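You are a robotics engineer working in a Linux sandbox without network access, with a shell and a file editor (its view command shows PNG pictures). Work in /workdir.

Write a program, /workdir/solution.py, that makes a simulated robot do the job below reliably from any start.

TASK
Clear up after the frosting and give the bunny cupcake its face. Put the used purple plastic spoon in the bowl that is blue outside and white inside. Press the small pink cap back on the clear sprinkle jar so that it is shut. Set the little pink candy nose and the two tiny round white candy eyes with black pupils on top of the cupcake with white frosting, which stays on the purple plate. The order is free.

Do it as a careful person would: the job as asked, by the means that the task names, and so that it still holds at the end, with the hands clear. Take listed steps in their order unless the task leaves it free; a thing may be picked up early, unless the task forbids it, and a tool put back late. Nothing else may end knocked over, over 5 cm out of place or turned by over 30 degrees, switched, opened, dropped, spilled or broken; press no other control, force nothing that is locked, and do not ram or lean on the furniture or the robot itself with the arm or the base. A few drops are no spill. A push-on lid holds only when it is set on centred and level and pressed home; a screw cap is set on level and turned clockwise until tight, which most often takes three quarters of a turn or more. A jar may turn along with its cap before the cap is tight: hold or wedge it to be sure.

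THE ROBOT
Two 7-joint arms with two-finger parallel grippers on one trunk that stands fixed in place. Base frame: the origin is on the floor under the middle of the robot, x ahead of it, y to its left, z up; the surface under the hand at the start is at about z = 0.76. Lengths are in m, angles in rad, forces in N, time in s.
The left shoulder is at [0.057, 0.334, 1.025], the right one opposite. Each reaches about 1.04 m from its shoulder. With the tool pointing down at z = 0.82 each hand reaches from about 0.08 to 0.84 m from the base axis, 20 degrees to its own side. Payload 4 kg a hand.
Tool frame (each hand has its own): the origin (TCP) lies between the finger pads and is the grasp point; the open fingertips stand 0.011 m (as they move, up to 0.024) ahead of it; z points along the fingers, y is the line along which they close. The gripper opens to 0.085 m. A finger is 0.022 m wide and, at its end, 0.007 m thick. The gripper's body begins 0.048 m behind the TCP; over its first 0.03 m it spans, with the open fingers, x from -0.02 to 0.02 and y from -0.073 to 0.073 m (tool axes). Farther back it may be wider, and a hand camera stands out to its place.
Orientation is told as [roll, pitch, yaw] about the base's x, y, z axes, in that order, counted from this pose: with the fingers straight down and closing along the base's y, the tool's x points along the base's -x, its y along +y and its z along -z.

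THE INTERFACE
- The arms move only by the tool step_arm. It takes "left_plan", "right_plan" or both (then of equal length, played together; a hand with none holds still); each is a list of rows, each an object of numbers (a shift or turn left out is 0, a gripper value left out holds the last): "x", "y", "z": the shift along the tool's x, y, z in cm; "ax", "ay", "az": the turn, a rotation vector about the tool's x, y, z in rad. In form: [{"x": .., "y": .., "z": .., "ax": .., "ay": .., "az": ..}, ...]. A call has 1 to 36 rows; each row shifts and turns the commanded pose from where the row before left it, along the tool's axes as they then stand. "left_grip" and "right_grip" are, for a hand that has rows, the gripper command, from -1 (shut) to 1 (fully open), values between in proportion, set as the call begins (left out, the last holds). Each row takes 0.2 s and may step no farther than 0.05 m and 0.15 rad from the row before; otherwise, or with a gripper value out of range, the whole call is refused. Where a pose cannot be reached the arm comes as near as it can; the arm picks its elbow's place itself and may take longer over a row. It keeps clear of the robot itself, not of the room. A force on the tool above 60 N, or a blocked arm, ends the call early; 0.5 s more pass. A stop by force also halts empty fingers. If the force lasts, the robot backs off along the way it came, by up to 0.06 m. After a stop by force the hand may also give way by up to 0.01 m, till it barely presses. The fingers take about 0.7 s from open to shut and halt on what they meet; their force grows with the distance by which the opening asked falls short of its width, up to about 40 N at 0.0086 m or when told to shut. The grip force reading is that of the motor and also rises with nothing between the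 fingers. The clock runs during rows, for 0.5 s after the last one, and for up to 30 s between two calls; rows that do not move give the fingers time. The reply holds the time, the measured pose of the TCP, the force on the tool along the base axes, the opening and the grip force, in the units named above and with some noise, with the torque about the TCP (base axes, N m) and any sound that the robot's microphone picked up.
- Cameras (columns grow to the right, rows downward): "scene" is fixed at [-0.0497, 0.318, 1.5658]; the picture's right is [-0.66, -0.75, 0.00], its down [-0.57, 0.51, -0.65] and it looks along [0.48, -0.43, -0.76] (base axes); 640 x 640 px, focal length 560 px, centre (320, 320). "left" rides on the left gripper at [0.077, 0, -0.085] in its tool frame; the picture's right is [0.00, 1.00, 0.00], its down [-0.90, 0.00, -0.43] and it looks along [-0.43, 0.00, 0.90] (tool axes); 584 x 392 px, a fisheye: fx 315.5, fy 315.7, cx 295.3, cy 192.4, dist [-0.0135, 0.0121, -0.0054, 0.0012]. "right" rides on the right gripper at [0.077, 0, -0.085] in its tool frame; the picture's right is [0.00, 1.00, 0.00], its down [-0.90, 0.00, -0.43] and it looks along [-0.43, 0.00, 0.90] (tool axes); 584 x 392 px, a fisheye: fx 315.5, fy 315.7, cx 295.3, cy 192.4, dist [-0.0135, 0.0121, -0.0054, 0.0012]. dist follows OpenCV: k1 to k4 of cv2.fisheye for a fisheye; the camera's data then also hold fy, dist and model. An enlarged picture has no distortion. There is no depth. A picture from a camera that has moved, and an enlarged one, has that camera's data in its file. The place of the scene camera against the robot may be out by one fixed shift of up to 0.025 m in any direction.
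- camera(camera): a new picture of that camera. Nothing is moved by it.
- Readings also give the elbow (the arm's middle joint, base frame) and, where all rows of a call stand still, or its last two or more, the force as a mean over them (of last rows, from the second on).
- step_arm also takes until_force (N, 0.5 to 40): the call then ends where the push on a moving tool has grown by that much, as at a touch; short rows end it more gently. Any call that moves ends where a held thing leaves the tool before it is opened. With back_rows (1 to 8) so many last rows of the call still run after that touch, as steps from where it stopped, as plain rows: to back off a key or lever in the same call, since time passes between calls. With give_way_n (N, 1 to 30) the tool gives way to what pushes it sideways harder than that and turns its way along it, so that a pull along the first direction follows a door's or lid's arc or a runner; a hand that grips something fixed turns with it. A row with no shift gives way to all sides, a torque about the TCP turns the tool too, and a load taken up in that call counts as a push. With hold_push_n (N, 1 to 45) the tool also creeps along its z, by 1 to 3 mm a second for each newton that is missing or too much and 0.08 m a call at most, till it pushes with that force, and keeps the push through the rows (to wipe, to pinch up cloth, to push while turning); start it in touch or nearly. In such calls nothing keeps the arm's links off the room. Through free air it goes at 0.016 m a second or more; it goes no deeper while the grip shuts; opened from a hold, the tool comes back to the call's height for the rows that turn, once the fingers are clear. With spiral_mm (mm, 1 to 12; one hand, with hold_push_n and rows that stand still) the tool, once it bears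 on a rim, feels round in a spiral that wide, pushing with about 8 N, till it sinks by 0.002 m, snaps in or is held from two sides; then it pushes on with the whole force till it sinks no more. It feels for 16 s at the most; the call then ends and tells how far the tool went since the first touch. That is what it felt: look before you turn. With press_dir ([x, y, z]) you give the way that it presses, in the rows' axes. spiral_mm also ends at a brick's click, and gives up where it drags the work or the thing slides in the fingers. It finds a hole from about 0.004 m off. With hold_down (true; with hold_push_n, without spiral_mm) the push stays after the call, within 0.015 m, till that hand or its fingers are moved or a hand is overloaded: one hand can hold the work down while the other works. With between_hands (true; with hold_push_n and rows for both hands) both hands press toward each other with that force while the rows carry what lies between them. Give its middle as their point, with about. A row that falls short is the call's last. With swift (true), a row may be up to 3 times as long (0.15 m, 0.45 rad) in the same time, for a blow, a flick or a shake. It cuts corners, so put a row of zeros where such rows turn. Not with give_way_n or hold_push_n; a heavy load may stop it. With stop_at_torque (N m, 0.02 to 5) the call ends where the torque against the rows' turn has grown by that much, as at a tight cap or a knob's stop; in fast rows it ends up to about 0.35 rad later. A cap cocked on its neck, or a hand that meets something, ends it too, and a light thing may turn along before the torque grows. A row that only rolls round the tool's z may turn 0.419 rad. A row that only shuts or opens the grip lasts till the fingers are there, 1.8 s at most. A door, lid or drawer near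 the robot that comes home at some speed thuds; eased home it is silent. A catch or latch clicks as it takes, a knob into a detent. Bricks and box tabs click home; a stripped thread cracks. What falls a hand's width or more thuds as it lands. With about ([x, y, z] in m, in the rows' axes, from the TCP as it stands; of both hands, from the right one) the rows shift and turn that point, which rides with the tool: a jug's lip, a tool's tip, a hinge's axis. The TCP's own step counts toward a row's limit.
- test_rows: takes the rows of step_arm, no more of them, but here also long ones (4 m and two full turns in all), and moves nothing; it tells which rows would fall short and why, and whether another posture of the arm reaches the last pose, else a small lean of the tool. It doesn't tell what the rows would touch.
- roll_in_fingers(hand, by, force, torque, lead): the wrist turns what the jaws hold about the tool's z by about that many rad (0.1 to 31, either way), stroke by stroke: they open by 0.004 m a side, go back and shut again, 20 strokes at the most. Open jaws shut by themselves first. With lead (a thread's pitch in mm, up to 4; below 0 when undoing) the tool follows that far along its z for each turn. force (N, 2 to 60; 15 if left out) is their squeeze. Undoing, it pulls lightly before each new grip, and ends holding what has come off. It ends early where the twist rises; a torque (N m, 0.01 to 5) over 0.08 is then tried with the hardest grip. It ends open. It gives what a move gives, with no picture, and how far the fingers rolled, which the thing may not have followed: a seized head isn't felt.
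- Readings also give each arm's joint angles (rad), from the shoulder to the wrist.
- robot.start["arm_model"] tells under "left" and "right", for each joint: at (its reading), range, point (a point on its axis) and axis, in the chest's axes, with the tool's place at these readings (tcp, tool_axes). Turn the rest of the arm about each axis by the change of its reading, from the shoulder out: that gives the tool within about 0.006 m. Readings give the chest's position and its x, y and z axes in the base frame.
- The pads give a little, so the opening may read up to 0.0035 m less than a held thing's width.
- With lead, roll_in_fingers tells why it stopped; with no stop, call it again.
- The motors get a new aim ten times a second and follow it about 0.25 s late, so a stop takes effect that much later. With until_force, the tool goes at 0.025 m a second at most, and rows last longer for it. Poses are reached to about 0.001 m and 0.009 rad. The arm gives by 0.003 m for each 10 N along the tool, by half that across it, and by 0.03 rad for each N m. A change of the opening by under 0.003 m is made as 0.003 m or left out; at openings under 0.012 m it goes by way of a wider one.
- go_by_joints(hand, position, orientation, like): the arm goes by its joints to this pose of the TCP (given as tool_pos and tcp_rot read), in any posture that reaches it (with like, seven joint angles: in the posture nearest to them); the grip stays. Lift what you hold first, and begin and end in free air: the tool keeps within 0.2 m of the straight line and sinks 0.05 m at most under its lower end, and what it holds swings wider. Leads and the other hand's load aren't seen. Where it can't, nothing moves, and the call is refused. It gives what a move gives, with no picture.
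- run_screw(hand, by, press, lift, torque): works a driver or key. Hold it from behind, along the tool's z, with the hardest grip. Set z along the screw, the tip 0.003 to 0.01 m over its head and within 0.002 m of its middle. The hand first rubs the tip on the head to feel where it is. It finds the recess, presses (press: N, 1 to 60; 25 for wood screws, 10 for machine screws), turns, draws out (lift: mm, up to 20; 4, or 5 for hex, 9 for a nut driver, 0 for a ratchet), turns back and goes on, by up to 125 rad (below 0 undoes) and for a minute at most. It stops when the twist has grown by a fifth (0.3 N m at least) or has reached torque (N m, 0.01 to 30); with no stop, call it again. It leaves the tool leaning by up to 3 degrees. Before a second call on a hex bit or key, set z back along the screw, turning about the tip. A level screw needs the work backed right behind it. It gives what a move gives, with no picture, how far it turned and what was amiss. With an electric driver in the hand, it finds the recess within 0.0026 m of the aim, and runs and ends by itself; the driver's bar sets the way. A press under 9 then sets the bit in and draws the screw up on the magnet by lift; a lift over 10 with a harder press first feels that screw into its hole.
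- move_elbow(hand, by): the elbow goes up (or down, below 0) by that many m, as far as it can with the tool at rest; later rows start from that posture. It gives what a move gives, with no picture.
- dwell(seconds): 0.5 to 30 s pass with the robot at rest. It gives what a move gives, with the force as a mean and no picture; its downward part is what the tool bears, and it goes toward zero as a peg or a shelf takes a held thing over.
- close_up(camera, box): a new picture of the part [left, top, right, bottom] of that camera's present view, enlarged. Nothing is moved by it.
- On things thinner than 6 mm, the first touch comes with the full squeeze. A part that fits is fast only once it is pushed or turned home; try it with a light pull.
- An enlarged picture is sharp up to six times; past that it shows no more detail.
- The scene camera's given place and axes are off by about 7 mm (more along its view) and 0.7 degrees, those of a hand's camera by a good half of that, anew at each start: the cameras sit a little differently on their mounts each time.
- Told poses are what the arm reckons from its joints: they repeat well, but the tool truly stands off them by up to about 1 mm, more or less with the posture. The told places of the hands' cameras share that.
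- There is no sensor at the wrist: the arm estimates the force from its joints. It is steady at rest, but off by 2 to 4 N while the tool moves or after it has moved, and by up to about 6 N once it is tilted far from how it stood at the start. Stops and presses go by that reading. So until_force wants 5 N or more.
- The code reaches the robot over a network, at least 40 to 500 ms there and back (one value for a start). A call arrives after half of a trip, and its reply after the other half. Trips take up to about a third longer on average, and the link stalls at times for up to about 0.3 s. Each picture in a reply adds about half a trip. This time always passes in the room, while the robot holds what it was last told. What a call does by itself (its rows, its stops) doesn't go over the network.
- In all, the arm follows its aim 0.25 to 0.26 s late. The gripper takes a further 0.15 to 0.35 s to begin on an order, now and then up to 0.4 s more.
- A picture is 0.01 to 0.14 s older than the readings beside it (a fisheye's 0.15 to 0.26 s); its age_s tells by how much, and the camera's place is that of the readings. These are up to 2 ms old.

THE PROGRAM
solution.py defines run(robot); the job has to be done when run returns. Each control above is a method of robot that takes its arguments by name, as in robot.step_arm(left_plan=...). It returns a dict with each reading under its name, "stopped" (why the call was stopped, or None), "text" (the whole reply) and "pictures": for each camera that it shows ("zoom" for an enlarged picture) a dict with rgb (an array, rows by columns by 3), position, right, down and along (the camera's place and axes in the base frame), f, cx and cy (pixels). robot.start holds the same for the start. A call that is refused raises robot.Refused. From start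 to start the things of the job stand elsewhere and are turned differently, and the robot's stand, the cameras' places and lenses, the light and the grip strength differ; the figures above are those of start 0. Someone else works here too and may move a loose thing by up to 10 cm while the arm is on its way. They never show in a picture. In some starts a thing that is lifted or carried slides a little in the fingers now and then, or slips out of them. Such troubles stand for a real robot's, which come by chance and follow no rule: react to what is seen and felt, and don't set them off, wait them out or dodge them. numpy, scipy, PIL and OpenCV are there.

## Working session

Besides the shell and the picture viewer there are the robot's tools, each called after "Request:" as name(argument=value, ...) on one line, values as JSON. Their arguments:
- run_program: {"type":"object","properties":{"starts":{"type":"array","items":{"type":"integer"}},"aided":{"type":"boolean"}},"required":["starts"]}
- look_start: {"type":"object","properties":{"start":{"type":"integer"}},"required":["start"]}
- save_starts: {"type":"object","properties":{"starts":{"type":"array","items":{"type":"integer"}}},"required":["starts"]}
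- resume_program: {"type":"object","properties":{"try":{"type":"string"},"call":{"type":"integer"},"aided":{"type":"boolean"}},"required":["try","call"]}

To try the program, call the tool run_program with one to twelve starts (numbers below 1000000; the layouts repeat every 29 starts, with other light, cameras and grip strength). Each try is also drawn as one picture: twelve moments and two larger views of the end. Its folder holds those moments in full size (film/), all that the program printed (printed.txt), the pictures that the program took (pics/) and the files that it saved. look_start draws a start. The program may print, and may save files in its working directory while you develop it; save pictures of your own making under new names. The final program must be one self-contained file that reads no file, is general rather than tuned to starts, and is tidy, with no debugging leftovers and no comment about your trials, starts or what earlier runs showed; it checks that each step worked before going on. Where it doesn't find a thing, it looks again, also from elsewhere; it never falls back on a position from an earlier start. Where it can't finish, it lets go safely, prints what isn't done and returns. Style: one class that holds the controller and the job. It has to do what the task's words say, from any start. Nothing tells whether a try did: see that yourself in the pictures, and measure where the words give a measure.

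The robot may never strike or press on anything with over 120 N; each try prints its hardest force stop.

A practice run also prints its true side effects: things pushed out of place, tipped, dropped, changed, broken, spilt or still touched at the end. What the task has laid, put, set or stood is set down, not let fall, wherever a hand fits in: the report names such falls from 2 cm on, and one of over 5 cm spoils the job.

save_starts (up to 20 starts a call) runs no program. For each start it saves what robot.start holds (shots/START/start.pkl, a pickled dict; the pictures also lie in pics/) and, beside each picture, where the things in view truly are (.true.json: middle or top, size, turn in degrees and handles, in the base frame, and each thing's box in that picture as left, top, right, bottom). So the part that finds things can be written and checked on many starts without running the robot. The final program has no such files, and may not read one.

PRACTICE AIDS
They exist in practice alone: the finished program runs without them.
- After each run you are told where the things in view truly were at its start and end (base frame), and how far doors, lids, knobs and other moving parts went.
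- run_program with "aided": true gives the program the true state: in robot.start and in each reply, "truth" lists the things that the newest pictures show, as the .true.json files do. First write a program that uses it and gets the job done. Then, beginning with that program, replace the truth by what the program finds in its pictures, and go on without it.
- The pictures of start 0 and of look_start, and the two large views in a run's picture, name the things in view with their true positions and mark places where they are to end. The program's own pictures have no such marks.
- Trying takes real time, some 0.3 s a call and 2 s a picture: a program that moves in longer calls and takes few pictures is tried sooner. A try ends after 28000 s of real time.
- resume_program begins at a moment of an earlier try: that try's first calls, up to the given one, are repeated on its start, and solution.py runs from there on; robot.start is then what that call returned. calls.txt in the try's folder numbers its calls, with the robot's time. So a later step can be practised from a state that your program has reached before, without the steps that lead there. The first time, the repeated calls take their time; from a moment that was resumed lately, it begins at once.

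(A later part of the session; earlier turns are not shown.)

```bash
cd /workdir; sed -n 1,250p src/50_job.py
```

```text
    # ---------------------------------------------------------------- taking and letting go

    def load_place(self):
        place, turn = self.pose(self.load["hand"])
        return place + turn @ self.load["at"]

    def lose(self):
        """Notes that the load has left the hand, and over which place."""
        if self.load:
            self.known[self.load["kind"]].insert(0, self.load_place())
        self.load = None

    def forget(self, kind, *places):
        self.known[kind] = self.besides(self.known[kind], places)

    def on_plate(self, place, margin=0.0):
        return any(self.apart(place, cake) < 0.1 + margin for cake in self.known["cupcake"][:1])

    def bears(self, hand):
        return self.state[hand + "_grasp_force"] > 4

    def squeeze(self, hand, width):
        """Shuts the fingers on a firm thing; further if the hold is weak, or the thing stands on its edge."""
        for less in (0, 0.004, 0.008):
            self.grip(hand, max(width - less, 0.002))
            if self.state[hand + "_grasp_force"] > 12:
                break

    def pinch(self, hand, width):
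        """Shuts the fingers till they just bear on an eye. They stop a little differently each time."""
        for left in (2, 1, 0):
            self.grip(hand, width)
            if self.state[hand + "_grasp_force"] > 0.35 or not left:
                break
            self.grip(hand, 0.015)

    def grasp(self, hand, kind, pose, asked):
        """Comes down till the fingertips touch beside a thing, and shuts them."""
        opening = GRIPS[kind][0]
        self.move(hand, pose + (SIZE[kind][1] + 0.006) * RAISED, pace=0.015, width=opening)
        self.lower(hand, pose + 0.007 * RAISED)
        self.settle(hand, pose + 0.007 * RAISED)
        if not self.touch(hand, 0.02) or self.where(hand)[2] > pose[2] + (0.0065 if self.on_plate(pose) else 0.003):
            raise RuntimeError("the fingers did not come down beside the %s" % kind)
        if kind not in FACE:
            self.shift(hand, (self.reach(asked + 0.004) - self.reach(opening) + 0.001) * UP, 0.005)
        (self.pinch if kind == "eye" else self.squeeze)(hand, asked)

    def take_up(self, hand, kind, place):
        """Notes where the thing just gripped lies in the tool frame."""
        (radius, height), (tcp, turn) = SIZE[kind], self.pose(hand)
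        outline = radius * self.spokes(np.linspace(0, 2 * PI, 24))
        if kind == "spoon":
            outline = self.spoon_points(0, self.heading)
        self.load = {"hand": hand, "kind": kind, "home": self.where(hand), "at": (place - tcp) @ turn,
                     "shape": (place - tcp + outline - height / 2 * UP) @ turn}
        self.forget(kind, place)

    def pick(self, hand, kind, place, stances):
        """Takes a thing from the table in the best of these stances, and sees that it came along."""
        opening, asked, look = GRIPS[kind]

        def pose_at(place, yaw, lean):
            return self.holding(np.append(place[:2], TABLE), yaw, lean, self.tips(hand, kind, lean))

        stances = [stance for stance in stances if not abs(np.sin(stance[0] - self.shunned)) < 0.4] or stances
        on_plate = kind in FACE and self.on_plate(place)
        floor = 0.05 if on_plate else min(SIZE[kind][0], 0.03) + 0.006
        pose = self.best_pose(hand, [pose_at(place, *stance) for stance in stances], opening, (place, floor))
        self.hover(hand, self.in_reach(hand, pose + look * RAISED), 0.06 if kind == "spoon" else opening)
        screened = on_plate or not self.besides([place], self.missed, 0.004)
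        seen = place if screened else self.measure(hand, kind, place)
        if seen is None or self.apart(seen, place) > 0.01:
            self.missed.append(place)
            raise RuntimeError("the %s has been moved, or is hidden from this side" % kind)
        self.shunned = pose[3]
        for tighter in (0, 0.0001, 0.0002, 0.0003):
            place = seen
            self.grasp(hand, kind, pose_at(place, *pose[3:]), asked - tighter)
            self.take_up(hand, kind, place)
            self.rise(hand, look if kind in FACE else 0.014, pace=0.005)
            if kind not in FACE or self.bears(hand) or (seen := self.measure(hand, kind, place)) is None:
                self.check_load()
                self.shunned = np.nan
                return
            self.lose()
        raise RuntimeError("the %s stays on the table" % kind)

    def check_load(self, view=None):
        """Feels that the load is still between the fingers, and sees where a cap sits in them."""
        hand, kind = self.load["hand"], self.load["kind"]
        if kind != "eye" and not self.bears(hand) and self.width(hand) < GRIPS[kind][1] + 0.002:
            self.lose()
            raise RuntimeError("the %s is not between the fingers" % kind)
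        if kind == "cap":
            (place, turn), guess = self.pose(hand), self.load_place()
            seen = self.measure_cap(view or self.zoom(hand, guess, 0.05), guess)
            if seen is None:
                raise RuntimeError("the cap does not sit right in the fingers")
            self.load["at"] = (seen - place) @ turn

    def let_go(self, hand, opening, by):
        self.load = None
        self.grip(hand, opening)
        self.rise(hand, by, pace=0.01)

    def put_back(self, home):
        """Sets the load down where the hand has this pose."""
        hand, kind = self.load["hand"], self.load["kind"]
        if self.apart(self.where(hand), home) > 0.005:
            self.travel(hand, home + 0.02 * RAISED)
        if not self.move(hand, home + 0.006 * RAISED, pace=0.005, until_force=9):
            self.touch(hand, 0.007)
        self.lose()
        self.let_go(hand, GRIPS[kind][0], 0.02)

    def slide(self, hand, spot, way):
        """Presses the shut fingertips on something that lies flat, and draws it along the table."""
        poses = [self.holding(spot + 0.02 * UP, *stance, [0, self.middle[hand], self.reach(0)])
                 for stance in self.stances(hand, spot, [0])]
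        self.hover(hand, self.best_pose(hand, poses, 0, (spot, 0.025)), 0)
        self.touch(hand, 0.028)
        self.shift(hand, way, 0.003, hold_push_n=6, until_force=14)
        self.rise(hand, 0.075, pace=0.01)

    def move_dish(self, dish, offset):
        """Slides a dish, by a bare spot of its floor, till it stands this far from where it first stood."""
        hand, middle = self.find(dish)
        points = self.grid(self.around(middle, 0.075), 0.001, TABLE + 0.004)
        rgb = self.unroll(self.look(hand), points)[0].astype(float)
        off = np.linalg.norm((points - middle)[..., :2], axis=-1)
        usual = np.median(rgb[(off > 0.04) & (off < 0.06)], 0)
        plain = np.linalg.norm(rgb - usual, axis=-1) < 0.35 * np.linalg.norm(usual)
        bare = 0.001 * ndimage.distance_transform_edt(plain)
        merit = np.where(off < (0.002 if dish == "bowl" else 0.052), np.minimum(bare, 0.025) - 0.1 * off, -1)
        way = (self.stood.setdefault(dish, middle) + offset - middle) * [1, 1, 0]
        self.slide(hand, points.reshape(-1, 3)[np.argmax(merit)], way)
        self.survey()
        self.read_face()

    def ease_dish(self, places, within):
        """Slides the dish whose rim is nearest to one of these places away from it. Tells whether one was that near."""
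        pairs = [(max(inner - self.apart(place, middle), self.apart(place, middle) - outer), dish, place)
                 for dish, (inner, outer, _) in DISHES.items() for middle in self.known[dish][:1] for place in places]
        gap, dish, place = min(pairs, key=lambda pair: pair[0], default=(np.inf, None, None))
        if gap < within:
            self.trail = self.besides(self.trail, [place])
            middle = self.stood.get(dish, self.known[dish][0])
            self.move_dish(dish, DISHES[dish][2] * (middle - place) / self.apart(middle, place))
        return gap < within

    def part_hands(self):
        """Turns hands that face each other downward again; an empty one leaves first."""
        holder = self.load and self.load["hand"]
        for hand in sorted(HANDS, key=lambda hand: hand == holder):
            place, turn = self.pose(hand)
            if abs(turn[2, 1]) > 0.1:
                self.swivel(hand, place if hand == holder else PARK[hand][:3], self.turn(PI))

    def recover(self):
        """Leaves both hands empty, upright and in free air."""
        for last in (False, False, True):
            try:
                self.part_hands()
                if self.load:
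                    here = self.where(self.load["hand"])
                    self.put_back(here + (self.load["home"] - here) * (RAISED if last else 1))
                for hand in HANDS:
                    if self.where(hand)[2] < 0.9:
                        self.let_go(hand, self.width(hand) + 0.008, 0.905 - self.where(hand)[2])
                    if abs(self.where(hand)[4]) > 0.3:
                        self.travel(hand, self.where(hand) * UPRIGHT)
                return
            except (RuntimeError, self.robot.Refused) as trouble:
                print("While backing off:", trouble)

    def bring_over(self, hand, kind, plan, above):
        """Holds the load above the pose that plan gives for a thing's place, anew if the thing was moved meanwhile."""
        before = None
        for _ in range(4):
            place = self.known[kind][0]
            pose = plan(place)
            self.hover(hand, pose + above * RAISED)
            if any(other is not None and self.apart(other, place) < 0.012
                   for other in (before, self.measure(hand, kind, place))):
                self.check_load()
                return pose
            before = place
            self.find(kind, hand)
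        raise RuntimeError("the place of the %s could not be measured" % kind)

    # ---------------------------------------------------------------- the job

    def over_jar(self, hand, jar, leans, offset):
        """The best pose that holds a point of the tool a little over the jar's mouth."""
        poses = [self.holding(jar + 0.022 * UP, yaw, lean, offset) for yaw, lean in self.stances(hand, jar, leans)]
        return self.best_pose(hand, poses, GRIPS["cap"][0], (jar, 0.04))

    def sight_jar(self, hand):
        """Measures the jar from close over it, and in the same picture a held cap. Tells whether the jar was there."""
        view = self.zoom(hand, self.known["jar"][0], 0.06)
        jar = self.measure_jar(view, self.known["jar"][0], 0.012)
        if jar is not None:
            self.known["jar"][0] = jar
            if self.load:
                self.check_load(view)
        return jar is not None

    def hook_cap(self, hand, yaw, lean):
        """Hooks the tilted cap over the jar's neck, draws the neck into it, levels it and lowers it.

        Returns how high its middle then is over the rim."""
        jar = self.known["jar"][0]
        sign = np.copysign(1, self.turn(yaw)[:, 0] @ (jar - self.shoulder(hand)))
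        way = sign * self.turn(yaw)[:, 0]
        lip = self.load["at"] - (NECK * way + SIZE["cap"][1] / 2 * UP) @ self.turn(yaw, lean)
        start, behind, hooked, level, down = (
            self.holding(jar + (past - NECK) * way - depth * UP, yaw, lean + sign * tilt, lip)
            for past, depth, tilt in HOOK)
        self.move(hand, start, pace=0.005)
        self.settle(hand, start)
        for pose in (behind, hooked):
            self.move(hand, pose, pace=0.0012, rest=2, until_force=6)
        if not self.play({hand: self.rows(hand, [level, level, down], 0.0012)}, until_force=6):
            raise RuntimeError("the cap did not meet the jar")
        return self.load_place()[2] - jar[2]

    def set_cap(self, hand):
        """Sets the cap on the neck. It is a close fit: where it stays on the rim, it is turned and tried again."""
        for _ in range(3):
            above = self.over_jar(hand, self.known["jar"][0], [self.load["home"][4]], self.load["at"])
            self.hover(hand, above)
            if self.sight_jar(hand):
                break
            self.find("jar", hand)
        else:
            raise RuntimeError("the jar's place could not be measured")
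        for _ in range(3):
            height = self.hook_cap(hand, above[3] + next(self.twists), above[4])
            if height < -0.0005:
                self.lose()
                return self.let_go(hand, GRIPS["cap"][0], 0.027)
            self.rise(hand, 0.008, pace=0.004, rest=0)
            mouth = self.known["jar"][0] + 0.022 * UP
            self.move(hand, self.holding(mouth, self.where(hand)[3], above[4], self.load["at"]), pace=0.005)
            if height < 0.003 or not self.sight_jar(hand):  # a cap that came partly down is askew in the fingers
                break
        raise RuntimeError("the cap did not go over the jar's neck")
```

```bash
cd /workdir; sed -n 251,490p src/50_job.py; cat src/90_run.py
```

```text
    def press_cap(self, hand, lean):
        """Presses straight down on the cap with the fingertips, ever harder, till it is heard to snap home."""
        if not self.sight_jar(hand):
            self.find("jar", hand)
        jar = self.known["jar"][0]
        corner = np.array([-0.011 * np.sign(lean) * (abs(lean) > 0.03), self.middle[hand], self.reach(0.02)])
        if self.where(hand)[2] > jar[2] + 0.06:
            self.hover(hand, self.over_jar(hand, jar, [lean], corner), 0.02)
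        self.move(hand, self.holding(jar + 0.014 * UP, self.where(hand)[3], lean, corner), pace=0.01, width=0.02)
        free = np.array(self.state[hand + "_force"])
        if not self.touch(hand, 0.024, force=6):
            raise RuntimeError("the cap is not on the jar")
        spot = self.pose(hand)[0]
        for _ in range(20):
            push, drift = self.state[hand + "_force"] - free, self.pose(hand)[0] - spot
            if self.snapped or push[2] > 46 or np.hypot(*drift[:2]) > 0.004:
                break
            way = np.clip(push / 6700 - 0.7 * drift, -0.001, 0.001)
            self.shift(hand, np.append(way[:2], -min(10, 51 - push[2]) / 3300), 0.0012, rest=1)
        self.rise(hand, 0.03, pace=0.01, width=0.026)

    def free_place(self):
        """The middle of the widest bare part of the table that both hands reach."""
        points = self.grid(AREA, 0.002, TABLE)
        room = ndimage.distance_transform_edt(self.relief([0.002])[0] < TABLE + 0.002)
        room *= (np.abs(points[..., 0] - 0.47) < 0.11) & (np.abs(points[..., 1]) < 0.22)
        return points.reshape(-1, 3)[np.argmax(room)]

    def turn_cap_over(self, giver):
        """Passes a cap that lay open side up to the other hand, which takes it by its top and sets it down."""
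        taker, at, spot = OTHER[giver], np.array([0, 0, 0.0165]), self.free_place()
        ready = {hand: np.array([0.42, 0.06 * SIDE[hand], 1.02, PI, 0]) for hand in HANDS}
        facing = {hand: Rotation.from_euler("xy", -SIDE[hand] * PI / np.array([2, 4])).as_matrix() for hand in HANDS}
        self.travel(giver, ready[giver] + [0, 0, 0, 0, self.where(giver)[4]])
        self.swivel(giver, ready[giver][:3], facing[giver] @ self.pose(giver)[1])
        self.swivel(taker, ready[taker][:3], facing[taker] @ self.turn(PI), 0.075)
        place, turn = self.pose(taker)
        self.shift(taker, self.load_place() - turn @ at - place, 0.005, rest=3)
        self.squeeze(taker, GRIPS["cap"][1])
        if not self.bears(taker):
            raise RuntimeError("the other hand did not get hold of the cap")
        self.load.update(hand=taker, at=at, home=self.holding(spot + 0.005 * UP, PI, 0, at))
        self.grip(giver, 0.075)
        self.part_hands()
        self.put_back(self.load["home"])

    def shut_jar(self):
        hand, jar = self.find("jar", partner="cap")
        lean = self.over_jar(hand, jar, (0, 0.07, 0.13, 0.2, 0.28), np.array([0, 0, 0.017]))[4]
        self.snapped = False
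        if self.amount(self.zoom(hand, jar, 0.05), "pink", jar + 0.004 * UP, 0.02) < 0.7:
            cap = self.find("cap", hand)[1]
            if self.overturned:
                self.pick(hand, "cap", cap, self.stances(hand, cap))
                self.turn_cap_over(hand)
                cap = self.find("cap", hand)[1]
            self.pick(hand, "cap", cap, self.stances(hand, cap, [lean]))
            self.set_cap(hand)
        self.press_cap(hand, lean)
        if not self.snapped:
            raise RuntimeError("the cap did not snap home")
        self.finished.add("cap")

    def on_frosting(self, view, part, cake):
        top = np.append(cake[:2], TABLE + SIZE["cupcake"][1] + 0.001)
        return [place for place in self.candies(view, part, top, 0.036)
                if self.apart(place, top) < 0.031 and self.amount(view, "plate", place, 0.01) < 0.22]

    def read_face(self, hand=None):
        """Looks from above which candies lie on the cupcake, in two pictures that differ in exposure."""
        hand, cake = self.find("cupcake", hand)
        views = self.zoom(hand, cake, 0.05), self.look(hand)
        self.face = {part: max((self.on_frosting(view, part, cake) for view in views), key=len) for part in FACE}
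        self.face["eye"] += self.besides([cake + way for way in self.blanks], self.face["eye"], 0.008)
        self.finished -= set(FACE)
        self.finished |= {part for part in FACE if len(self.face[part]) >= len(FACE[part])}

    def search_plate(self, hand, kind):
        """Looks from all sides for a candy that has fallen on the plate, where the cupcake may hide it."""
        cake = self.known["cupcake"][0] * [1, 1, 0] + (TABLE + 0.0055) * UP
        least, most = self.yaws(hand, cake)
        for bearing in np.linspace(least - 0.25, most + 0.25, 5):
            outward, yaw = self.turn(bearing)[:, 0], np.clip(bearing, least + 0.25, most - 0.25)
            self.travel(hand, self.holding(cake + 0.125 * outward + 0.2 * UP, yaw, 0, CAMERA), 0.085)
            view = self.zoom(hand, cake + 0.055 * outward, 0.06)
            for place in self.candies(view, kind, cake + 0.055 * outward, 0.05):
                if not self.covered(view, place) and self.apart(place, cake) > 0.027:
                    self.known[kind].insert(0, place)
                    return self.uncover(hand, place)

    def uncover(self, hand, place):
        """Eases the cupcake along its plate where it leaves the fingers no room at a fallen candy."""
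        cake, gap = self.known["cupcake"][0], self.apart(place, self.known["cupcake"][0])
        if gap < 0.055:
            way = (cake - place) * [1, 1, 0] / gap
            start = cake * [1, 1, 0] - 0.058 * way + (TABLE + 0.022) * UP
            poses = [self.holding(start, np.arctan2(way[1], way[0]) + PI * half, 0, [0, 0, self.reach(0.02)])
                     for half in range(-2, 4)]
            self.hover(hand, self.best_pose(hand, poses, 0.02, (start, 0.03)), 0.02)
            self.shift(hand, (0.07 - gap) * way, 0.002, until_force=5)
            self.shift(hand, -0.008 * way, 0.004)
            self.rise(hand, 0.045)
            self.known["cupcake"][0] = cake + (0.06 - gap) * way
            self.read_face(hand)

    def free_slot(self, cake, kind):
        """The free place on the frosting that suits a part best, for a face that is turned as its nose lies."""
        points = self.grid(self.around(cake, 0.021), 0.001, TABLE + SIZE["cupcake"][1] + SIZE[kind][1] / 2 + 0.0015)
        points = points[np.linalg.norm((points - cake)[..., :2], axis=-1) < 0.0215]
        nose = self.face["nose"][0] - cake if self.face["nose"] else (1, 0)
        slots = cake + Rotation.from_rotvec(np.arctan2(nose[1], nose[0]) * UP).apply(FACE[kind])
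        cost = np.linalg.norm((points - slots[:, None])[..., :2], axis=-1).min(0)
        for other in sum(self.face.values(), []):
            cost += 3 * np.maximum(0.021 - np.linalg.norm((points - other)[:, :2], axis=1), 0)
        return points[np.argmin(cost)]

    def find_candy(self, kind):
        """Finds a candy. Where a dish's rim hides it or keeps the fingers from it, the dish is eased aside."""
        self.trail += self.known[kind][:len(FACE[kind]) - len(self.face[kind])]
        try:
            hand, place = self.find(kind, partner="cupcake")
            if not self.ease_dish([place], 0):
                return hand, place
        except LookupError:
            if not self.ease_dish(self.trail, 0.1):
                raise
        return self.find(kind, partner="cupcake")

    def add_candy(self, kind):
        def plan(cake):
            slot, stances = self.free_slot(cake, kind), self.stances(hand, cake, [self.load["home"][4]])
            poses = [self.holding(slot, *stance, self.load["at"]) for stance in stances]
            return self.best_pose(hand, poses, 0.016, (cake, 0.04))

        count = len(self.face[kind])
        lost = [place for place in self.known[kind][:1] if place[2] > TABLE + 0.03 and self.on_plate(place, 0.04)]
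        if lost or self.swing or not any(self.face.values()):
            hand = self.hand_for(*self.known["cupcake"][:1] or [SHOULDER])
            self.read_face(hand)
            if len(self.face[kind]) > count:
                return self.forget(kind, *lost)
            if lost:
                self.search_plate(hand, kind)
        hand, place = self.find_candy(kind)
        self.pick(hand, kind, place, self.stances(hand, place))
        self.known[kind].append(place)
        pose = self.bring_over(hand, "cupcake", plan, 0.018)
        self.lower(hand, pose)
        if kind == "eye" and self.overturned:
            self.blanks.append(self.load_place() - self.known["cupcake"][0])
        self.lose()
        self.let_go(hand, self.width(hand) + 0.006, 0.02)
        self.read_face(hand)
        if len(self.face[kind]) <= count:
            raise RuntimeError("the %s is not seen on the cupcake" % kind)
        self.forget(kind, place, self.known[kind][0])

    def draw_spoon_out(self, hand, spoon):
        """Slides the spoon away under the fingertips if a tall thing covers it or is in the hand's way. Tells if so."""
        relief, points = self.relief([0.001])[0], self.grid(AREA, 0.002, TABLE)
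        turn = Rotation.from_rotvec(self.heading * UP)
        hand_print = spoon + turn.apply(self.grid((-0.02, 0.02, -0.056, 0.056), 0.008, 0).reshape(-1, 3))
        needed = np.vstack([self.spoon_points(spoon, self.heading), hand_print])
        low = relief < TABLE + 0.05
        if self.under(low, needed).all():
            return False
        beside = (np.abs((points - spoon) @ turn.as_matrix()) < [0.09, 0.035, 1]).all(-1)
        free = (low & beside | (relief < TABLE + 0.005)) & (points[..., 0] > 0.29) & (np.abs(points[..., 1]) < 0.55)
        room, headroom = (0.002 * ndimage.distance_transform_edt(chart) for chart in (free, low))
        way = max(self.grid(self.around((0, 0), 0.08), 0.01, 0).reshape(-1, 3),
                  key=lambda way: np.minimum(self.under(room, needed + way), 0.025).mean() - 0.01 * np.linalg.norm(way))
        spot = max(spoon + turn.apply([[along, 0, 0] for along in (-0.02, -0.04, 0.01, -0.058, 0.05)]),
                   key=lambda spot: min(self.under(headroom, spot), 0.04))
        self.slide(hand, spot, way)
        self.known["spoon"].insert(0, spoon + way)
        return True

    def lay_spoon(self, hand):
        """Lays the spoon into the bowl head first, leaning as it will come to rest."""
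        def plan(bowl):
            low = np.append(bowl[:2], TABLE + 0.046)
            poses = [self.holding(low - 0.027 * head * self.turn(yaw)[:, 0], yaw, lean, self.load["at"])
                     for yaw, lean in self.stances(hand, bowl, [-0.52 * head])]
            return self.best_pose(hand, poses, 0.03, (bowl, SIZE["bowl"][0] + 0.015))

        spoon = self.find("spoon", hand)[1]
        if self.draw_spoon_out(hand, spoon):
            spoon = self.find("spoon", hand)[1]
        self.pick(hand, "spoon", spoon, [(self.heading + PI * half, 0) for half in range(-3, 5)])
        head = -np.cos(self.where(hand)[3] - self.heading)
        pose = self.bring_over(hand, "bowl", plan, 0.075)
        self.lower(hand, pose + 0.022 * RAISED)
        self.touch(hand, 0.035, pace=0.002)
        self.lose()
        self.let_go(hand, 0.03, 0.09)
        self.move(hand, self.where(hand) * UPRIGHT, rest=0)

    def spoon_in_bowl(self):
        hand, bowl = self.find("bowl", partner="spoon")
        return self.amount(self.look(hand), "violet", np.append(bowl[:2], TABLE + 0.04), 0.06) > 0.04

    def stow_spoon(self):
        if "bowl" in self.stood:
            self.move_dish("bowl", 0)
            del self.stood["bowl"]
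        if not self.spoon_in_bowl():
            self.lay_spoon(self.hand_for(*self.known["bowl"][:1], *self.known["spoon"][:1]))
            if not self.spoon_in_bowl():
                raise RuntimeError("the spoon is not seen in the bowl")
        self.finished.add("spoon")

    def attempt(self, name, step):
        try:
            for hand in HANDS:
                self.unfold(hand)
            if self.votes is None:
                self.survey()
            step()
            self.swing = 0.0
        except (RuntimeError, LookupError, self.robot.Refused) as trouble:
            print("At the %s: %s" % (name, trouble))
            self.swing = 1.2 - min(self.swing, 1.2)
            self.recover()

    def run(self):
        steps = {"cap": (self.shut_jar, "the jar is not shut"),
                 "nose": (lambda: self.add_candy("nose"), "the nose is not on the cupcake"),
                 "eye": (lambda: self.add_candy("eye"), "an eye is not on the cupcake"),
                 "spoon": (self.stow_spoon, "the spoon is not in the bowl")}
        tries = {"cap": 6, "nose": 6, "eye": 8, "spoon": 5}
        while todo := [name for name in steps if name not in self.finished and tries[name]]:
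            tries[todo[0]] -= 1
            self.attempt(todo[0], steps[todo[0]][0])
        self.attempt("end", lambda: [self.park(hand) for hand in HANDS])
        for name, (_, undone) in steps.items():
            if name not in self.finished:
                print("Not done:", undone)


def run(robot):
    CupcakeJob(robot).run()
```

```bash
cd /workdir; cat runs/038_start2911/printed.txt; grep -n -i "force\b\|stopped\|60" runs/038_start2911/log.txt | head -20; head -c 1500 runs/038_start2911/log.txt; cat dev/wrap.py
```

```text
At the nose: stopped in row 2 (right hand): the force on the tool passed its limit at 60 N (the readings are from after the stop); the commanded pose is now the measured one
At the spoon: the spoon is not between the fingers
3:  #1 r t1.1 n2 [0.4597 -0.3605 1.0599] F [-0.1, 0.0, 0.0] w 0.0851 g0.1
31:      cap ([0.4288 0.1404 0.7660])  
39:      plate ([0.3499 -0.1785 0.7760])  
40:      mint ([0.6965 -0.3177 0.7760])  cpu9.9
44:      #21 r t47.2 n19 [0.3602 -0.4809 1.0400] F [-0.8, 0.7, -1.8] w 0.0203 g0.0
56:    > peer left cap [0.4288 0.1404 0.7660] 0.0000
59:    > measure left cap [0.4288 0.1404 0.7660]
78:      #34 l t68.6 n20 [0.4293 0.1416 0.7767] F [0.4, -0.3, 0.8] w 0.0684 g0.3 stopped in row 12 (left hand): the force on the tool changed by as much as was asked; the commanded pose now l
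95:        < fit_edges ([0.5421 0.0482], 0.7860) cpu0.1
103:      #46 l t93.9 n24 [0.5442 0.0422 0.8775] F [0.7, 0.6, 0.6] w 0.0536 g16.0 stopped in row 18 (left hand): the force on the tool changed by as much as was asked; the commanded pose now l
113:    #51 l t104.3 n24 [0.5441 0.0417 0.8913] F [-0.5, 1.7, 1.5] w 0.0200 g0.0 stopped in row 15 (left hand): the force on the tool changed by as much as was asked; the commanded pose now l
123:        #57 l t118.3 n23 [0.3602 0.4794 1.0398] F [0.5, -1.1, -0.7] w 0.0265 g0.1
127:      < measure [0.3535 -0.1606 0.8020] ERR[cupcake] mm [ 1.5 -0.6] z 0.789 tilt None cpu0.0
128:    #60 VIEW 22
150:    > grasp right nose [0.6308 -0.1285 0.7842 3.1817 0.0000] 0.0060
153:      #69 r t139.9 n20 [0.6315 -0.1288 0.7843] F [-1.4, 0.5, -0.8] w 0.0223 g0.1 stopped in row 12 (right hand): the force on the tool changed by as much as was asked; the commanded pose now 
154:      #70 r t141.3 n4 [0.6336 -0.1281 0.7891] F [0.2, 0.7, -0.7] w 0.0052 g0.0 stops so far: 1, the hardest at 60 N stopped in row 2 (right hand): the force on the tool passed its limit at 60 N (the readings are from after the
155:      !! RuntimeError stopped in row 2 (right hand): the force on the tool passed its limit at 60 N (the readings are from after the stop); the commanded pose is now the me
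156:    !! RuntimeError stopped in row 2 (right hand): the force on the tool passed its limit at 60 N (the readings are from after the stop); the commanded pose is now the me
157:  !! RuntimeError stopped in row 2 (right hand): the force on the tool passed its limit at 60 N (the readings are from after the stop); the commanded pose is now the me
> survey
  #1 l t1.1 n2 [0.4574 0.0478 1.1486] F [-0.1, 0.1, 0.1] w 0.0851 g0.1
  #1 r t1.1 n2 [0.4597 -0.3605 1.0599] F [-0.1, 0.0, 0.0] w 0.0851 g0.1
  #2 l t9.0 n36 [0.5138 0.3648 1.0400] F [-0.5, -0.4, -1.3] w 0.0851 g0.1
  #2 r t9.0 n36 [0.5139 -0.0540 1.0054] F [-2.1, 1.5, -0.2] w 0.0851 g0.0
  #3 l t11.1 n7 [0.5196 0.3995 1.0284] F [-0.4, 0.0, 0.4] w 0.0851 g0.1
  #3 r t11.1 n7 [0.5199 -0.0195 0.9999] F [-0.7, 0.8, -1.2] w 0.0851 g0.1
  #4 VIEW 0
  #5 VIEW 1
  #6 l t14.7 n9 [0.5208 0.2000 0.9993] F [0.3, 0.6, -0.6] w 0.0851 g0.0
  #6 r t14.7 n9 [0.5200 -0.2802 1.0305] F [-1.3, 0.6, -0.8] w 0.0851 g0.1
  #7 VIEW 2
  #8 VIEW 3
  #9 l t19.9 n17 [0.5803 0.1802 1.0302] F [-0.9, 0.3, -0.2] w 0.0851 g0.1
  #9 r t19.9 n17 [0.5503 -0.3200 1.0302] F [-1.1, 0.9, -1.3] w 0.0851 g0.0
  #10 VIEW 4
  #11 VIEW 5
  #12 l t25.2 n17 [0.5194 0.2194 1.0302] F [0.6, 0.1, -0.2] w 0.0851 g0.1
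  #12 r t25.2 n17 [0.5192 -0.1994 1.0000] F [-1.8, -0.1, -1.5] w 0.0851 g0.0
  #13 VIEW 6
  #14 VIEW 7
  #15 l t28.9 n10 [0.5191 0.0007 1.0000] F [-0.9, 0.6, -0.8] w 0.0851 g0.0
  #15 r t28.9 n10 [0.5204 -0.4800 1.0305] F [-0.4, 0.6, -0.4] w 0.0851 g0.1
  #16 VIEW 8
  #17 VIEW 9
  #18 l t35.9 n6 [0.5191 0.0008 0.9999] F [-1.0, 0.5, -0.7] w 0.0200 g0.1
  #18 r t35.9 n6 [0.5205 -0.4800 1.0305] F [-0.5, 0.6, -0.4] w 0.0203 g0.0
  #19 VIEW 10
  #20 VIEW 11
< survey None middle 0.0008 0.0004 
      cap ([0.4288 0.1404 0.7660])  
      jar ([0.5441 0.0464 0.8640], [0.4827 0.5843 0.8640], [0.5713 0.4649 0.8640]

# ======== development wrapper
import pickle, time, traceback
NAMES={'cap':'jar cap','jar':'sprinkle jar','bowl':'cereal bowl','cupcake':'frosted cupcake','nose':'candy nose','eye':'candy eye','spoon':'plastic spoon'}
def fmt(x):
    if isinstance(x,np.ndarray): return '['+' '.join('%.4f'%v for v in x.ravel()[:6])+']'
    if isinstance(x,(float,np.floating)): return '%.4f'%x
    if isinstance(x,dict): return '{..}'
    if isinstance(x,(list,tuple)): return '('+', '.join(fmt(v) for v in x[:4])+(' ..' if len(x)>4 else '')+')'
    return str(x)
class Spy:
    def __init__(s,robot):
        s.r=robot; s.start=robot.start if 'left' in (robot.start.get('pictures') or {}) and 'right' in robot.start['pictures'] else dict(robot.start,pictures={h:robot.camera(camera=h)['pictures'][h] for h in HANDS}); s.Refused=robot.Refused; s.n=0; s.f=open('log.txt','w'); s.truth=robot.start.get('truth'); s.depth=0; s.seen={}
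    def log(s,*a): print('  '*s.depth+' '.join(fmt(x) for x in a),file=s.f,flush=True)
    def __getattr__(s,name):
        def call(**k):
            s.n+=1
            rep=getattr(s.r,name)(**k)
            if rep.get('pictures') and rep.get('truth') is not None: s.truth=rep['truth']
            if 'left_tool_pos' in rep:
                extra=[l[:110] for l in rep['text'].split('\n') if not l.startswith(('left_','right_','chest','time_s','truth','left joints','right joints'))]
                for h in HANDS:
                    if h+'_plan' in k or k.get('hand')==h:
                        s.log('#%d'%s.n,h[0],'t%.1f'%rep['time_s'],'n%d'%len(k.get(h+'_plan',[])),np.array(rep[h+'_tool_pos']),'F',rep[h+'_force'].__repr__(),'w',rep[h+'_width'],'g%.1f'%rep[h+'_grasp_force'],*extra)
            return rep
        return call
class Dev(CupcakeJob):
    views=[]
    def picture(self,hand,reply):
        v=super().picture(hand,reply)
        keep={k:x for k,x in v.items() if not(isinstance(x,np.ndarray) and x.ndim==2 and x.shape[0]>10)}
        keep.update(truth=reply.get('truth'),call=self.robot.n,tag='/'.join(self.stack),load=dict(self.load) if self.load else None)
        self.views.append(keep); self.robot.log('#%d'%self.robot.n,'VIEW',len(self.views)-1)
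        return v
    def true(self,kind,p):
        T=[t for t in self.robot.truth or [] if t['name']==NAMES.get(kind,'candy eye')]
        if not T or p is None: return ''
        t=min(T,key=lambda t:self.apart(t['centre'],p))
        return 'ERR[%s] mm %s z %.3f tilt %s'%(kind,np.round((np.array(p[:2])-t['centre'][:2])*1000,1),t['centre'][2],t.get('tilt'))
def spy(name,after=None):
    base=getattr(CupcakeJob,name)
    def f(self,*a,**k):
        r=self.robot; name in ('fit_edges','best_pose','amount','measure_jar','measure_cap','candies') or r.log('>',name,*[x for x in a if not isinstance(x,dict) and not callable(x) and not(isinstance(x,list) and len(x)>4)]); r.depth+=1; self.stack.append(name); t=time.process_time()
        try: out=base(self,*a,**k)
        except Exception as e:
            r.log('!!',type(e).__name__,str(e)[:150]); raise
        finally: r.depth-=1; self.stack.pop()
        if after: r.log('<',name,out,*after(self,out,*a),'cpu%.1f'%(time.process_time()-t))
        return out
    setattr(Dev,name,f)
Dev.stack=[]
for n in ('find','pick','put_back','recover','set_cap','press_cap','shut_jar','add_candy','lose','let_go','hook_cap','search_plate','uncover','peer','grasp','turn_cap_over','swivel','bring_over','check_load','draw_spoon_out','move_dish','slide'):
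    if hasattr(CupcakeJob,n): spy(n)
spy('survey',lambda s,o:['middle',s.middle['left'],s.middle['right']]+['\n      %s %s %s'%(k,fmt(v),'') for k,v in s.known.items()])
spy('measure',lambda s,o,h,kind,*a:[s.true(kind,o)])
spy('measure_jar',lambda s,o,*a:[s.true('jar',o)])
spy('measure_cap',lambda s,o,*a:[s.true('cap',o)])
spy('candies',lambda s,o,v,kind,*a:[s.true(kind,p) for p in o])
spy('read_face',lambda s,o,*a:[{k:len(v) for k,v in s.face.items()}.__repr__()])
spy('stow_spoon')
spy('amount',lambda s,o,*a:[])
spy('fit_edges',lambda s,o,*a:[])
spy('best_pose',lambda s,o,*a:[])
def run(robot):
    job=Dev(Spy(robot))
    try: MAIN(job)
    except Exception: print('CRASH',traceback.format_exc().strip().split('\n')[-1]); job.robot.log(traceback.format_exc())
    finally:
        pickle.dump(dict(views=job.views,mount=job.mount,gain=job.gain,middle=job.middle,known=job.known,votes=job.votes),open('views.pkl','wb'))
def MAIN(job): job.run()
```

```bash
cd /workdir; sed -n 135,215p runs/038_start2911/log.txt | cut -c1-220
```

```text
  > find nose
    > peer right nose [0.6311 -0.1284 0.7630] 0.0000
      #62 r t129.0 n16 [0.5913 -0.1285 0.9196] F [-1.3, 1.1, -1.7] w 0.0196 g0.1
      #63 VIEW 24
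    > measure right nose [0.6311 -0.1284 0.7630]
      #64 VIEW 25
      < candies ([0.6306 -0.1288 0.7625]) ERR[nose] mm [ 0.6 -0.8] z 0.762 tilt 0 cpu0.0
    < measure [0.6306 -0.1288 0.7625] ERR[nose] mm [ 0.6 -0.8] z 0.762 tilt 0 cpu0.2
  > pick right nose [0.6306 -0.1288 0.7625]
    < best_pose [0.6306 -0.1285 0.7842 3.1817 0.0000] cpu0.2
    #65 r t132.9 n9 [0.6307 -0.1277 0.8174] F [-0.9, 0.8, -1.3] w 0.0223 g0.0
    > measure right nose [0.6306 -0.1288 0.7625]
      #66 VIEW 26
      < candies ([0.6309 -0.1289 0.7625]) ERR[nose] mm [ 0.9 -0.9] z 0.762 tilt 0 cpu0.0
    < measure [0.6309 -0.1289 0.7625] ERR[nose] mm [ 0.9 -0.9] z 0.762 tilt 0 cpu0.2
    > grasp right nose [0.6308 -0.1285 0.7842 3.1817 0.0000] 0.0060
      #67 r t135.3 n5 [0.6308 -0.1285 0.7953] F [-0.8, 0.8, -1.5] w 0.0223 g0.0
      #68 r t136.8 n4 [0.6311 -0.1289 0.7911] F [-1.1, 0.1, -1.4] w 0.0223 g0.0
      #69 r t139.9 n20 [0.6315 -0.1288 0.7843] F [-1.4, 0.5, -0.8] w 0.0223 g0.1 stopped in row 12 (right hand): the force on the tool changed by as much as was asked; the commanded pose now 
      #70 r t141.3 n4 [0.6336 -0.1281 0.7891] F [0.2, 0.7, -0.7] w 0.0052 g0.0 stops so far: 1, the hardest at 60 N stopped in row 2 (right hand): the force on the tool passed its limit at 60 N (the readings are from aft
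      !! RuntimeError stopped in row 2 (right hand): the force on the tool passed its limit at 60 N (the readings are from after the stop); the commanded pose is now the me
    !! RuntimeError stopped in row 2 (right hand): the force on the tool passed its limit at 60 N (the readings are from after the stop); the commanded pose is now the me
  !! RuntimeError stopped in row 2 (right hand): the force on the tool passed its limit at 60 N (the readings are from after the stop); the commanded pose is now the me
> recover
  > let_go right 0.0132 0.1159
    #71 r t143.3 n4 [0.6337 -0.1281 0.7892] F [0.2, 0.8, -0.8] w 0.0131 g0.1 stops so far: 1, the hardest at 60 N
    #72 r t147.1 n15 [0.6334 -0.1277 0.9057] F [-0.5, 0.9, -1.3] w 0.0131 g0.1 stops so far: 1, the hardest at 60 N
> add_candy nose
  > read_face right
    > find cupcake right
      > peer right cupcake [0.3535 -0.1606 0.8020] 1.2000
        #73 r t151.2 n16 [0.3391 -0.2027 0.8707] F [-0.8, 1.3, -1.8] w 0.0851 g0.1 stops so far: 1, the hardest at 60 N
        #74 VIEW 27
      > measure right cupcake [0.3535 -0.1606 0.8020]
      < measure [0.3540 -0.1603 0.8020] ERR[cupcake] mm [ 2.  -0.3] z 0.789 tilt None cpu0.0
    #75 VIEW 28
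    #76 VIEW 29
    < candies () cpu0.1
    < candies () cpu0.1
    < candies () cpu0.1
    < candies () cpu0.1
  < read_face None {'nose': 0, 'eye': 0} cpu0.9
  > find nose
    > peer right nose [0.6306 -0.1288 0.7625] 1.2000
      #77 r t157.3 n17 [0.5908 -0.1306 0.9195] F [-1.4, 0.1, -1.6] w 0.0200 g0.1 stops so far: 1, the hardest at 60 N
      #78 VIEW 30
    > measure right nose [0.6306 -0.1288 0.7625]
      #79 VIEW 31
      < candies ([0.6336 -0.1274 0.7625]) ERR[nose] mm [ 0.6 -1.4] z 0.762 tilt 0 cpu0.0
    < measure [0.6336 -0.1274 0.7625] ERR[nose] mm [ 0.6 -1.4] z 0.762 tilt 0 cpu0.2
  > pick right nose [0.6336 -0.1274 0.7625]
    < best_pose [0.6334 -0.1270 0.7842 3.6804 0.0000] cpu0.2
    #80 r t161.8 n12 [0.6330 -0.1270 0.8175] F [-0.7, 2.3, -1.3] w 0.0232 g0.0 stops so far: 1, the hardest at 60 N
    > measure right nose [0.6336 -0.1274 0.7625]
      #81 VIEW 32
      < candies ([0.6334 -0.1273 0.7625]) ERR[nose] mm [ 0.4 -1.3] z 0.762 tilt 0 cpu0.0
    < measure [0.6334 -0.1273 0.7625] ERR[nose] mm [ 0.4 -1.3] z 0.762 tilt 0 cpu0.2
    > grasp right nose [0.6332 -0.1270 0.7842 3.6804 0.0000] 0.0060
      #82 r t164.1 n5 [0.6333 -0.1272 0.7954] F [-1.2, -0.3, 0.2] w 0.0232 g0.1 stops so far: 1, the hardest at 60 N
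      #83 r t165.7 n4 [0.6333 -0.1268 0.7916] F [-1.0, 1.1, -1.6] w 0.0232 g0.1 stops so far: 1, the hardest at 60 N
      #84 r t168.6 n20 [0.6333 -0.1269 0.7845] F [-1.2, 0.5, 0.6] w 0.0124 g0.1 stops so far: 1, the hardest at 60 N stopped in row 11 (right hand): the force on the tool changed by as much as was asked; the commanded po
      #85 r t170.3 n4 [0.6332 -0.1271 0.7845] F [-1.1, 0.5, -0.5] w 0.0121 g22.8 stops so far: 1, the hardest at 60 N
    #86 r t173.1 n10 [0.6337 -0.1267 0.8165] F [-1.2, 0.7, -1.2] w 0.0121 g23.5 stops so far: 1, the hardest at 60 N
    > check_load
  > bring_over right cupcake 0.0180
    < best_pose [0.3747 -0.1601 0.8370 3.6650 0.0000] cpu0.1
    #87 r t177.8 n19 [0.3743 -0.1614 0.8555] F [-1.3, 1.4, -0.3] w 0.0121 g23.6 stops so far: 1, the hardest at 60 N
    > measure right cupcake [0.3540 -0.1603 0.8020]
      #88 VIEW 33
    < measure [0.3538 -0.1587 0.8020] ERR[cupcake] mm [1.8 1.3] z 0.789 tilt None cpu0.1
    > check_load
  #89 r t180.5 n7 [0.3742 -0.1602 0.8372] F [-1.4, 1.3, -0.3] w 0.0121 g23.0 stops so far: 1, the hardest at 60 N
  > lose
  > let_go right 0.0181 0.0200
    #90 r t182.4 n4 [0.3743 -0.1601 0.8373] F [-2.1, 1.2, -0.3] w 0.0184 g0.2 stops so far: 1, the hardest at 60 N
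    #91 r t184.4 n6 [0.3747 -0.1597 0.8575] F [-1.0, 1.1, -1.1] w 0.0184 g0.0 stops so far: 1, the hardest at 60 N
  > read_face right
    > find cupcake right
      > peer right cupcake [0.3540 -0.1603 0.8020] 1.2000
        #92 r t188.5 n16 [0.3188 -0.1324 0.8697] F [-0.6, 1.0, -0.9] w 0.0851 g0.1 stops so far: 1, the hardest at 60 N
        #93 VIEW 34
```

```bash
cd /workdir; sed -n 66,73p runs/038_start2911/calls.txt | cut -c1-260; sed -n 80,88p runs/038_start2911/calls.txt | cut -c1-260; grep -h -A4 "> grasp .* nose" runs/03[2-8]*/log.txt | grep "n20" | awk '{for(i=1;i<=NF;i++) if($i=="w") printf "%s ", $(i+1)}'; echo; grep -l "passed its limit" runs/0[2-3]*/printed.txt | xargs grep -H "passed its limit" | cut -c1-120
```

```text
66 133.2 s close_up
67 135.3 s step_arm
68 136.8 s step_arm
69 139.9 s step_arm
70 141.3 s step_arm
71 143.3 s step_arm
72 147.1 s step_arm
73 151.2 s step_arm
80 161.8 s step_arm
81 162.0 s close_up
82 164.1 s step_arm
83 165.7 s step_arm
84 168.6 s step_arm
85 170.3 s step_arm
86 173.1 s step_arm
87 177.8 s step_arm
88 178.1 s camera
0.0227 0.0231 0.0229 0.0184 0.0228 0.0224 0.0226 0.0223 0.0223 0.0224 0.0228 0.0228 0.0229 0.0231 0.0232 0.0228 0.0231 0.0228 0.0228 0.0231 0.0228 0.0204 0.0173 0.0232 0.0228 0.0205 0.0229 0.0205 0.0216 0.0228 0.0227 0.0231 0.0223 0.0124 
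runs/038_start2911/printed.txt:At the nose: stopped in row 2 (right hand): the force on the tool passed its limit at 60 
```

```bash
cd /workdir; grep -n "stow_spoon" runs/038_start2911/log.txt; awk '/> stow_spoon/{f=1} f' runs/038_start2911/log.txt | cut -c1-200 | sed 's/stops so far: 1, the hardest at 60 N//' | head -70
```

```text
347:> stow_spoon
388:> stow_spoon
> stow_spoon
  > find bowl
    > peer right bowl [0.5148 -0.3291 0.8280] 0.0000
      #138 r t269.5 n15 [0.4929 -0.3078 0.9512] F [-1.8, 0.1, -2.2] w 0.0851 g0.1 
      #139 VIEW 53
    > measure right bowl [0.5148 -0.3291 0.8280]
    < measure [0.5147 -0.3287 0.8280] ERR[bowl] mm [-0.3  0.3] z 0.794 tilt 0 cpu0.0
  #140 VIEW 54
  < amount 0.0000 cpu0.0
  > find spoon right
    > peer right spoon [0.4754 -0.5889 0.7650] 0.0000
      #141 r t274.2 n14 [0.4465 -0.5607 0.9206] F [-1.1, 1.0, -1.4] w 0.0851 g0.1 
      #142 VIEW 55
    > measure right spoon [0.4754 -0.5889 0.7650]
    < measure [0.4748 -0.5880 0.7650] ERR[spoon] mm [-0.2  0. ] z 0.766 tilt 0 cpu0.0
  > draw_spoon_out right [0.4748 -0.5880 0.7650]
  > pick right spoon [0.4748 -0.5880 0.7650]
    < best_pose [0.4747 -0.5876 0.7837 3.4403 0.0000] cpu0.1
    #143 r t279.4 n15 [0.4745 -0.5882 0.8588] F [-1.9, 1.1, -1.2] w 0.0605 g0.0 
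    #144 r t281.2 n5 [0.4749 -0.5873 0.8544] F [-1.0, 1.5, -0.8] w 0.0605 g0.1 
    > measure right spoon [0.4748 -0.5880 0.7650]
      #145 VIEW 56
    < measure [0.4739 -0.5885 0.7650] ERR[spoon] mm [-1.1 -0.5] z 0.766 tilt 0 cpu0.1
    > grasp right spoon [0.4738 -0.5881 0.7837 3.4403 0.0000] 0.0030
      #146 r t283.9 n7 [0.4737 -0.5879 0.8012] F [-1.1, 1.0, -1.2] w 0.0284 g0.1 
      #147 r t285.9 n6 [0.4737 -0.5882 0.7907] F [-1.0, 0.9, -1.3] w 0.0284 g0.0 
      #148 r t288.9 n20 [0.4741 -0.5883 0.7838] F [-1.5, 0.8, -0.8] w 0.0284 g0.0  stopped in row 11 (right hand): the force on the tool changed by as much as was a
      #149 r t289.8 n1 [0.4743 -0.5886 0.7850] F [-1.8, 1.3, -1.4] w 0.0284 g0.0 
      #150 r t292.0 n4 [0.4742 -0.5885 0.7850] F [-1.8, 1.3, -1.5] w 0.0029 g0.0 
      #151 r t293.5 n4 [0.4742 -0.5885 0.7851] F [-1.8, 1.3, -1.5] w 0.0029 g0.0 
      #152 r t295.1 n4 [0.4742 -0.5885 0.7851] F [-1.8, 1.3, -1.4] w 0.0029 g0.1 
    #153 r t297.1 n6 [0.4736 -0.5880 0.7994] F [-1.6, 1.0, -1.9] w 0.0029 g0.0 
    > check_load
      > lose
      !! RuntimeError the spoon is not between the fingers
    !! RuntimeError the spoon is not between the fingers
  !! RuntimeError the spoon is not between the fingers
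> recover
  > let_go right 0.0109 0.1056
    #154 r t298.8 n4 [0.4735 -0.5880 0.7993] F [-1.6, 1.0, -1.9] w 0.0108 g0.2 
    #155 r t302.4 n14 [0.4737 -0.5879 0.9048] F [-0.5, 1.0, -2.2] w 0.0108 g0.0 
> stow_spoon
  > find bowl
    > peer right bowl [0.5147 -0.3287 0.8280] 1.2000
      #156 r t306.6 n17 [0.4965 -0.3058 0.9499] F [-1.6, 2.0, -1.0] w 0.0851 g0.1 
      #157 VIEW 57
    > measure right bowl [0.5147 -0.3287 0.8280]
    < measure [0.5149 -0.3285 0.8280] ERR[bowl] mm [-0.1  0.5] z 0.794 tilt 0 cpu0.0
  #158 VIEW 58
  < amount 0.0000 cpu0.0
  > find spoon right
    > peer right spoon [0.4733 -0.5880 0.7793] 1.2000
      #159 r t311.7 n16 [0.4350 -0.5999 0.9209] F [-1.3, 1.3, -2.4] w 0.0851 g0.1 
      #160 VIEW 59
    > measure right spoon [0.4733 -0.5880 0.7793]
    < measure [0.4462 -0.4963 0.7650] ERR[spoon] mm [-1.8  0.7] z 0.766 tilt 0 cpu0.0
  > draw_spoon_out right [0.4462 -0.4963 0.7650]
  > pick right spoon [0.4462 -0.4963 0.7650]
    < best_pose [0.4462 -0.4959 0.7837 3.2055 0.0000] cpu0.1
    #161 r t315.2 n10 [0.4463 -0.4962 0.8536] F [-1.6, 0.9, -2.4] w 0.0599 g0.2 
    > measure right spoon [0.4462 -0.4963 0.7650]
      #162 VIEW 60
    < measure [0.4463 -0.4977 0.7650] ERR[spoon] mm [-1.7 -0.7] z 0.766 tilt 0 cpu0.1
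    > grasp right spoon [0.4462 -0.4973 0.7837 3.2055 0.0000] 0.0030
      #163 r t317.9 n7 [0.4465 -0.4974 0.8018] F [-2.0, 0.7, -1.1] w 0.0281 g0.1 
      #164 r t319.8 n6 [0.4465 -0.4970 0.7904] F [-2.3, 0.1, -1.1] w 0.0281 g0.1 
      #165 r t322.6 n20 [0.4470 -0.4972 0.7837] F [-1.4, 0.6, -0.3] w 0.0281 g0.1  stopped in row 10 (right hand): the force on the tool changed by as much as was a
      #166 r t323.6 n1 [0.4466 -0.4971 0.7849] F [-1.3, 1.2, -1.1] w 0.0281 g0.1 
      #167 r t325.6 n4 [0.4467 -0.4971 0.7848] F [-1.3, 1.1, -1.2] w 0.0144 g43.5 
    #168 r t327.6 n6 [0.4467 -0.4972 0.7991] F [-1.7, 1.2, -1.2] w 0.0144 g44.1 
```

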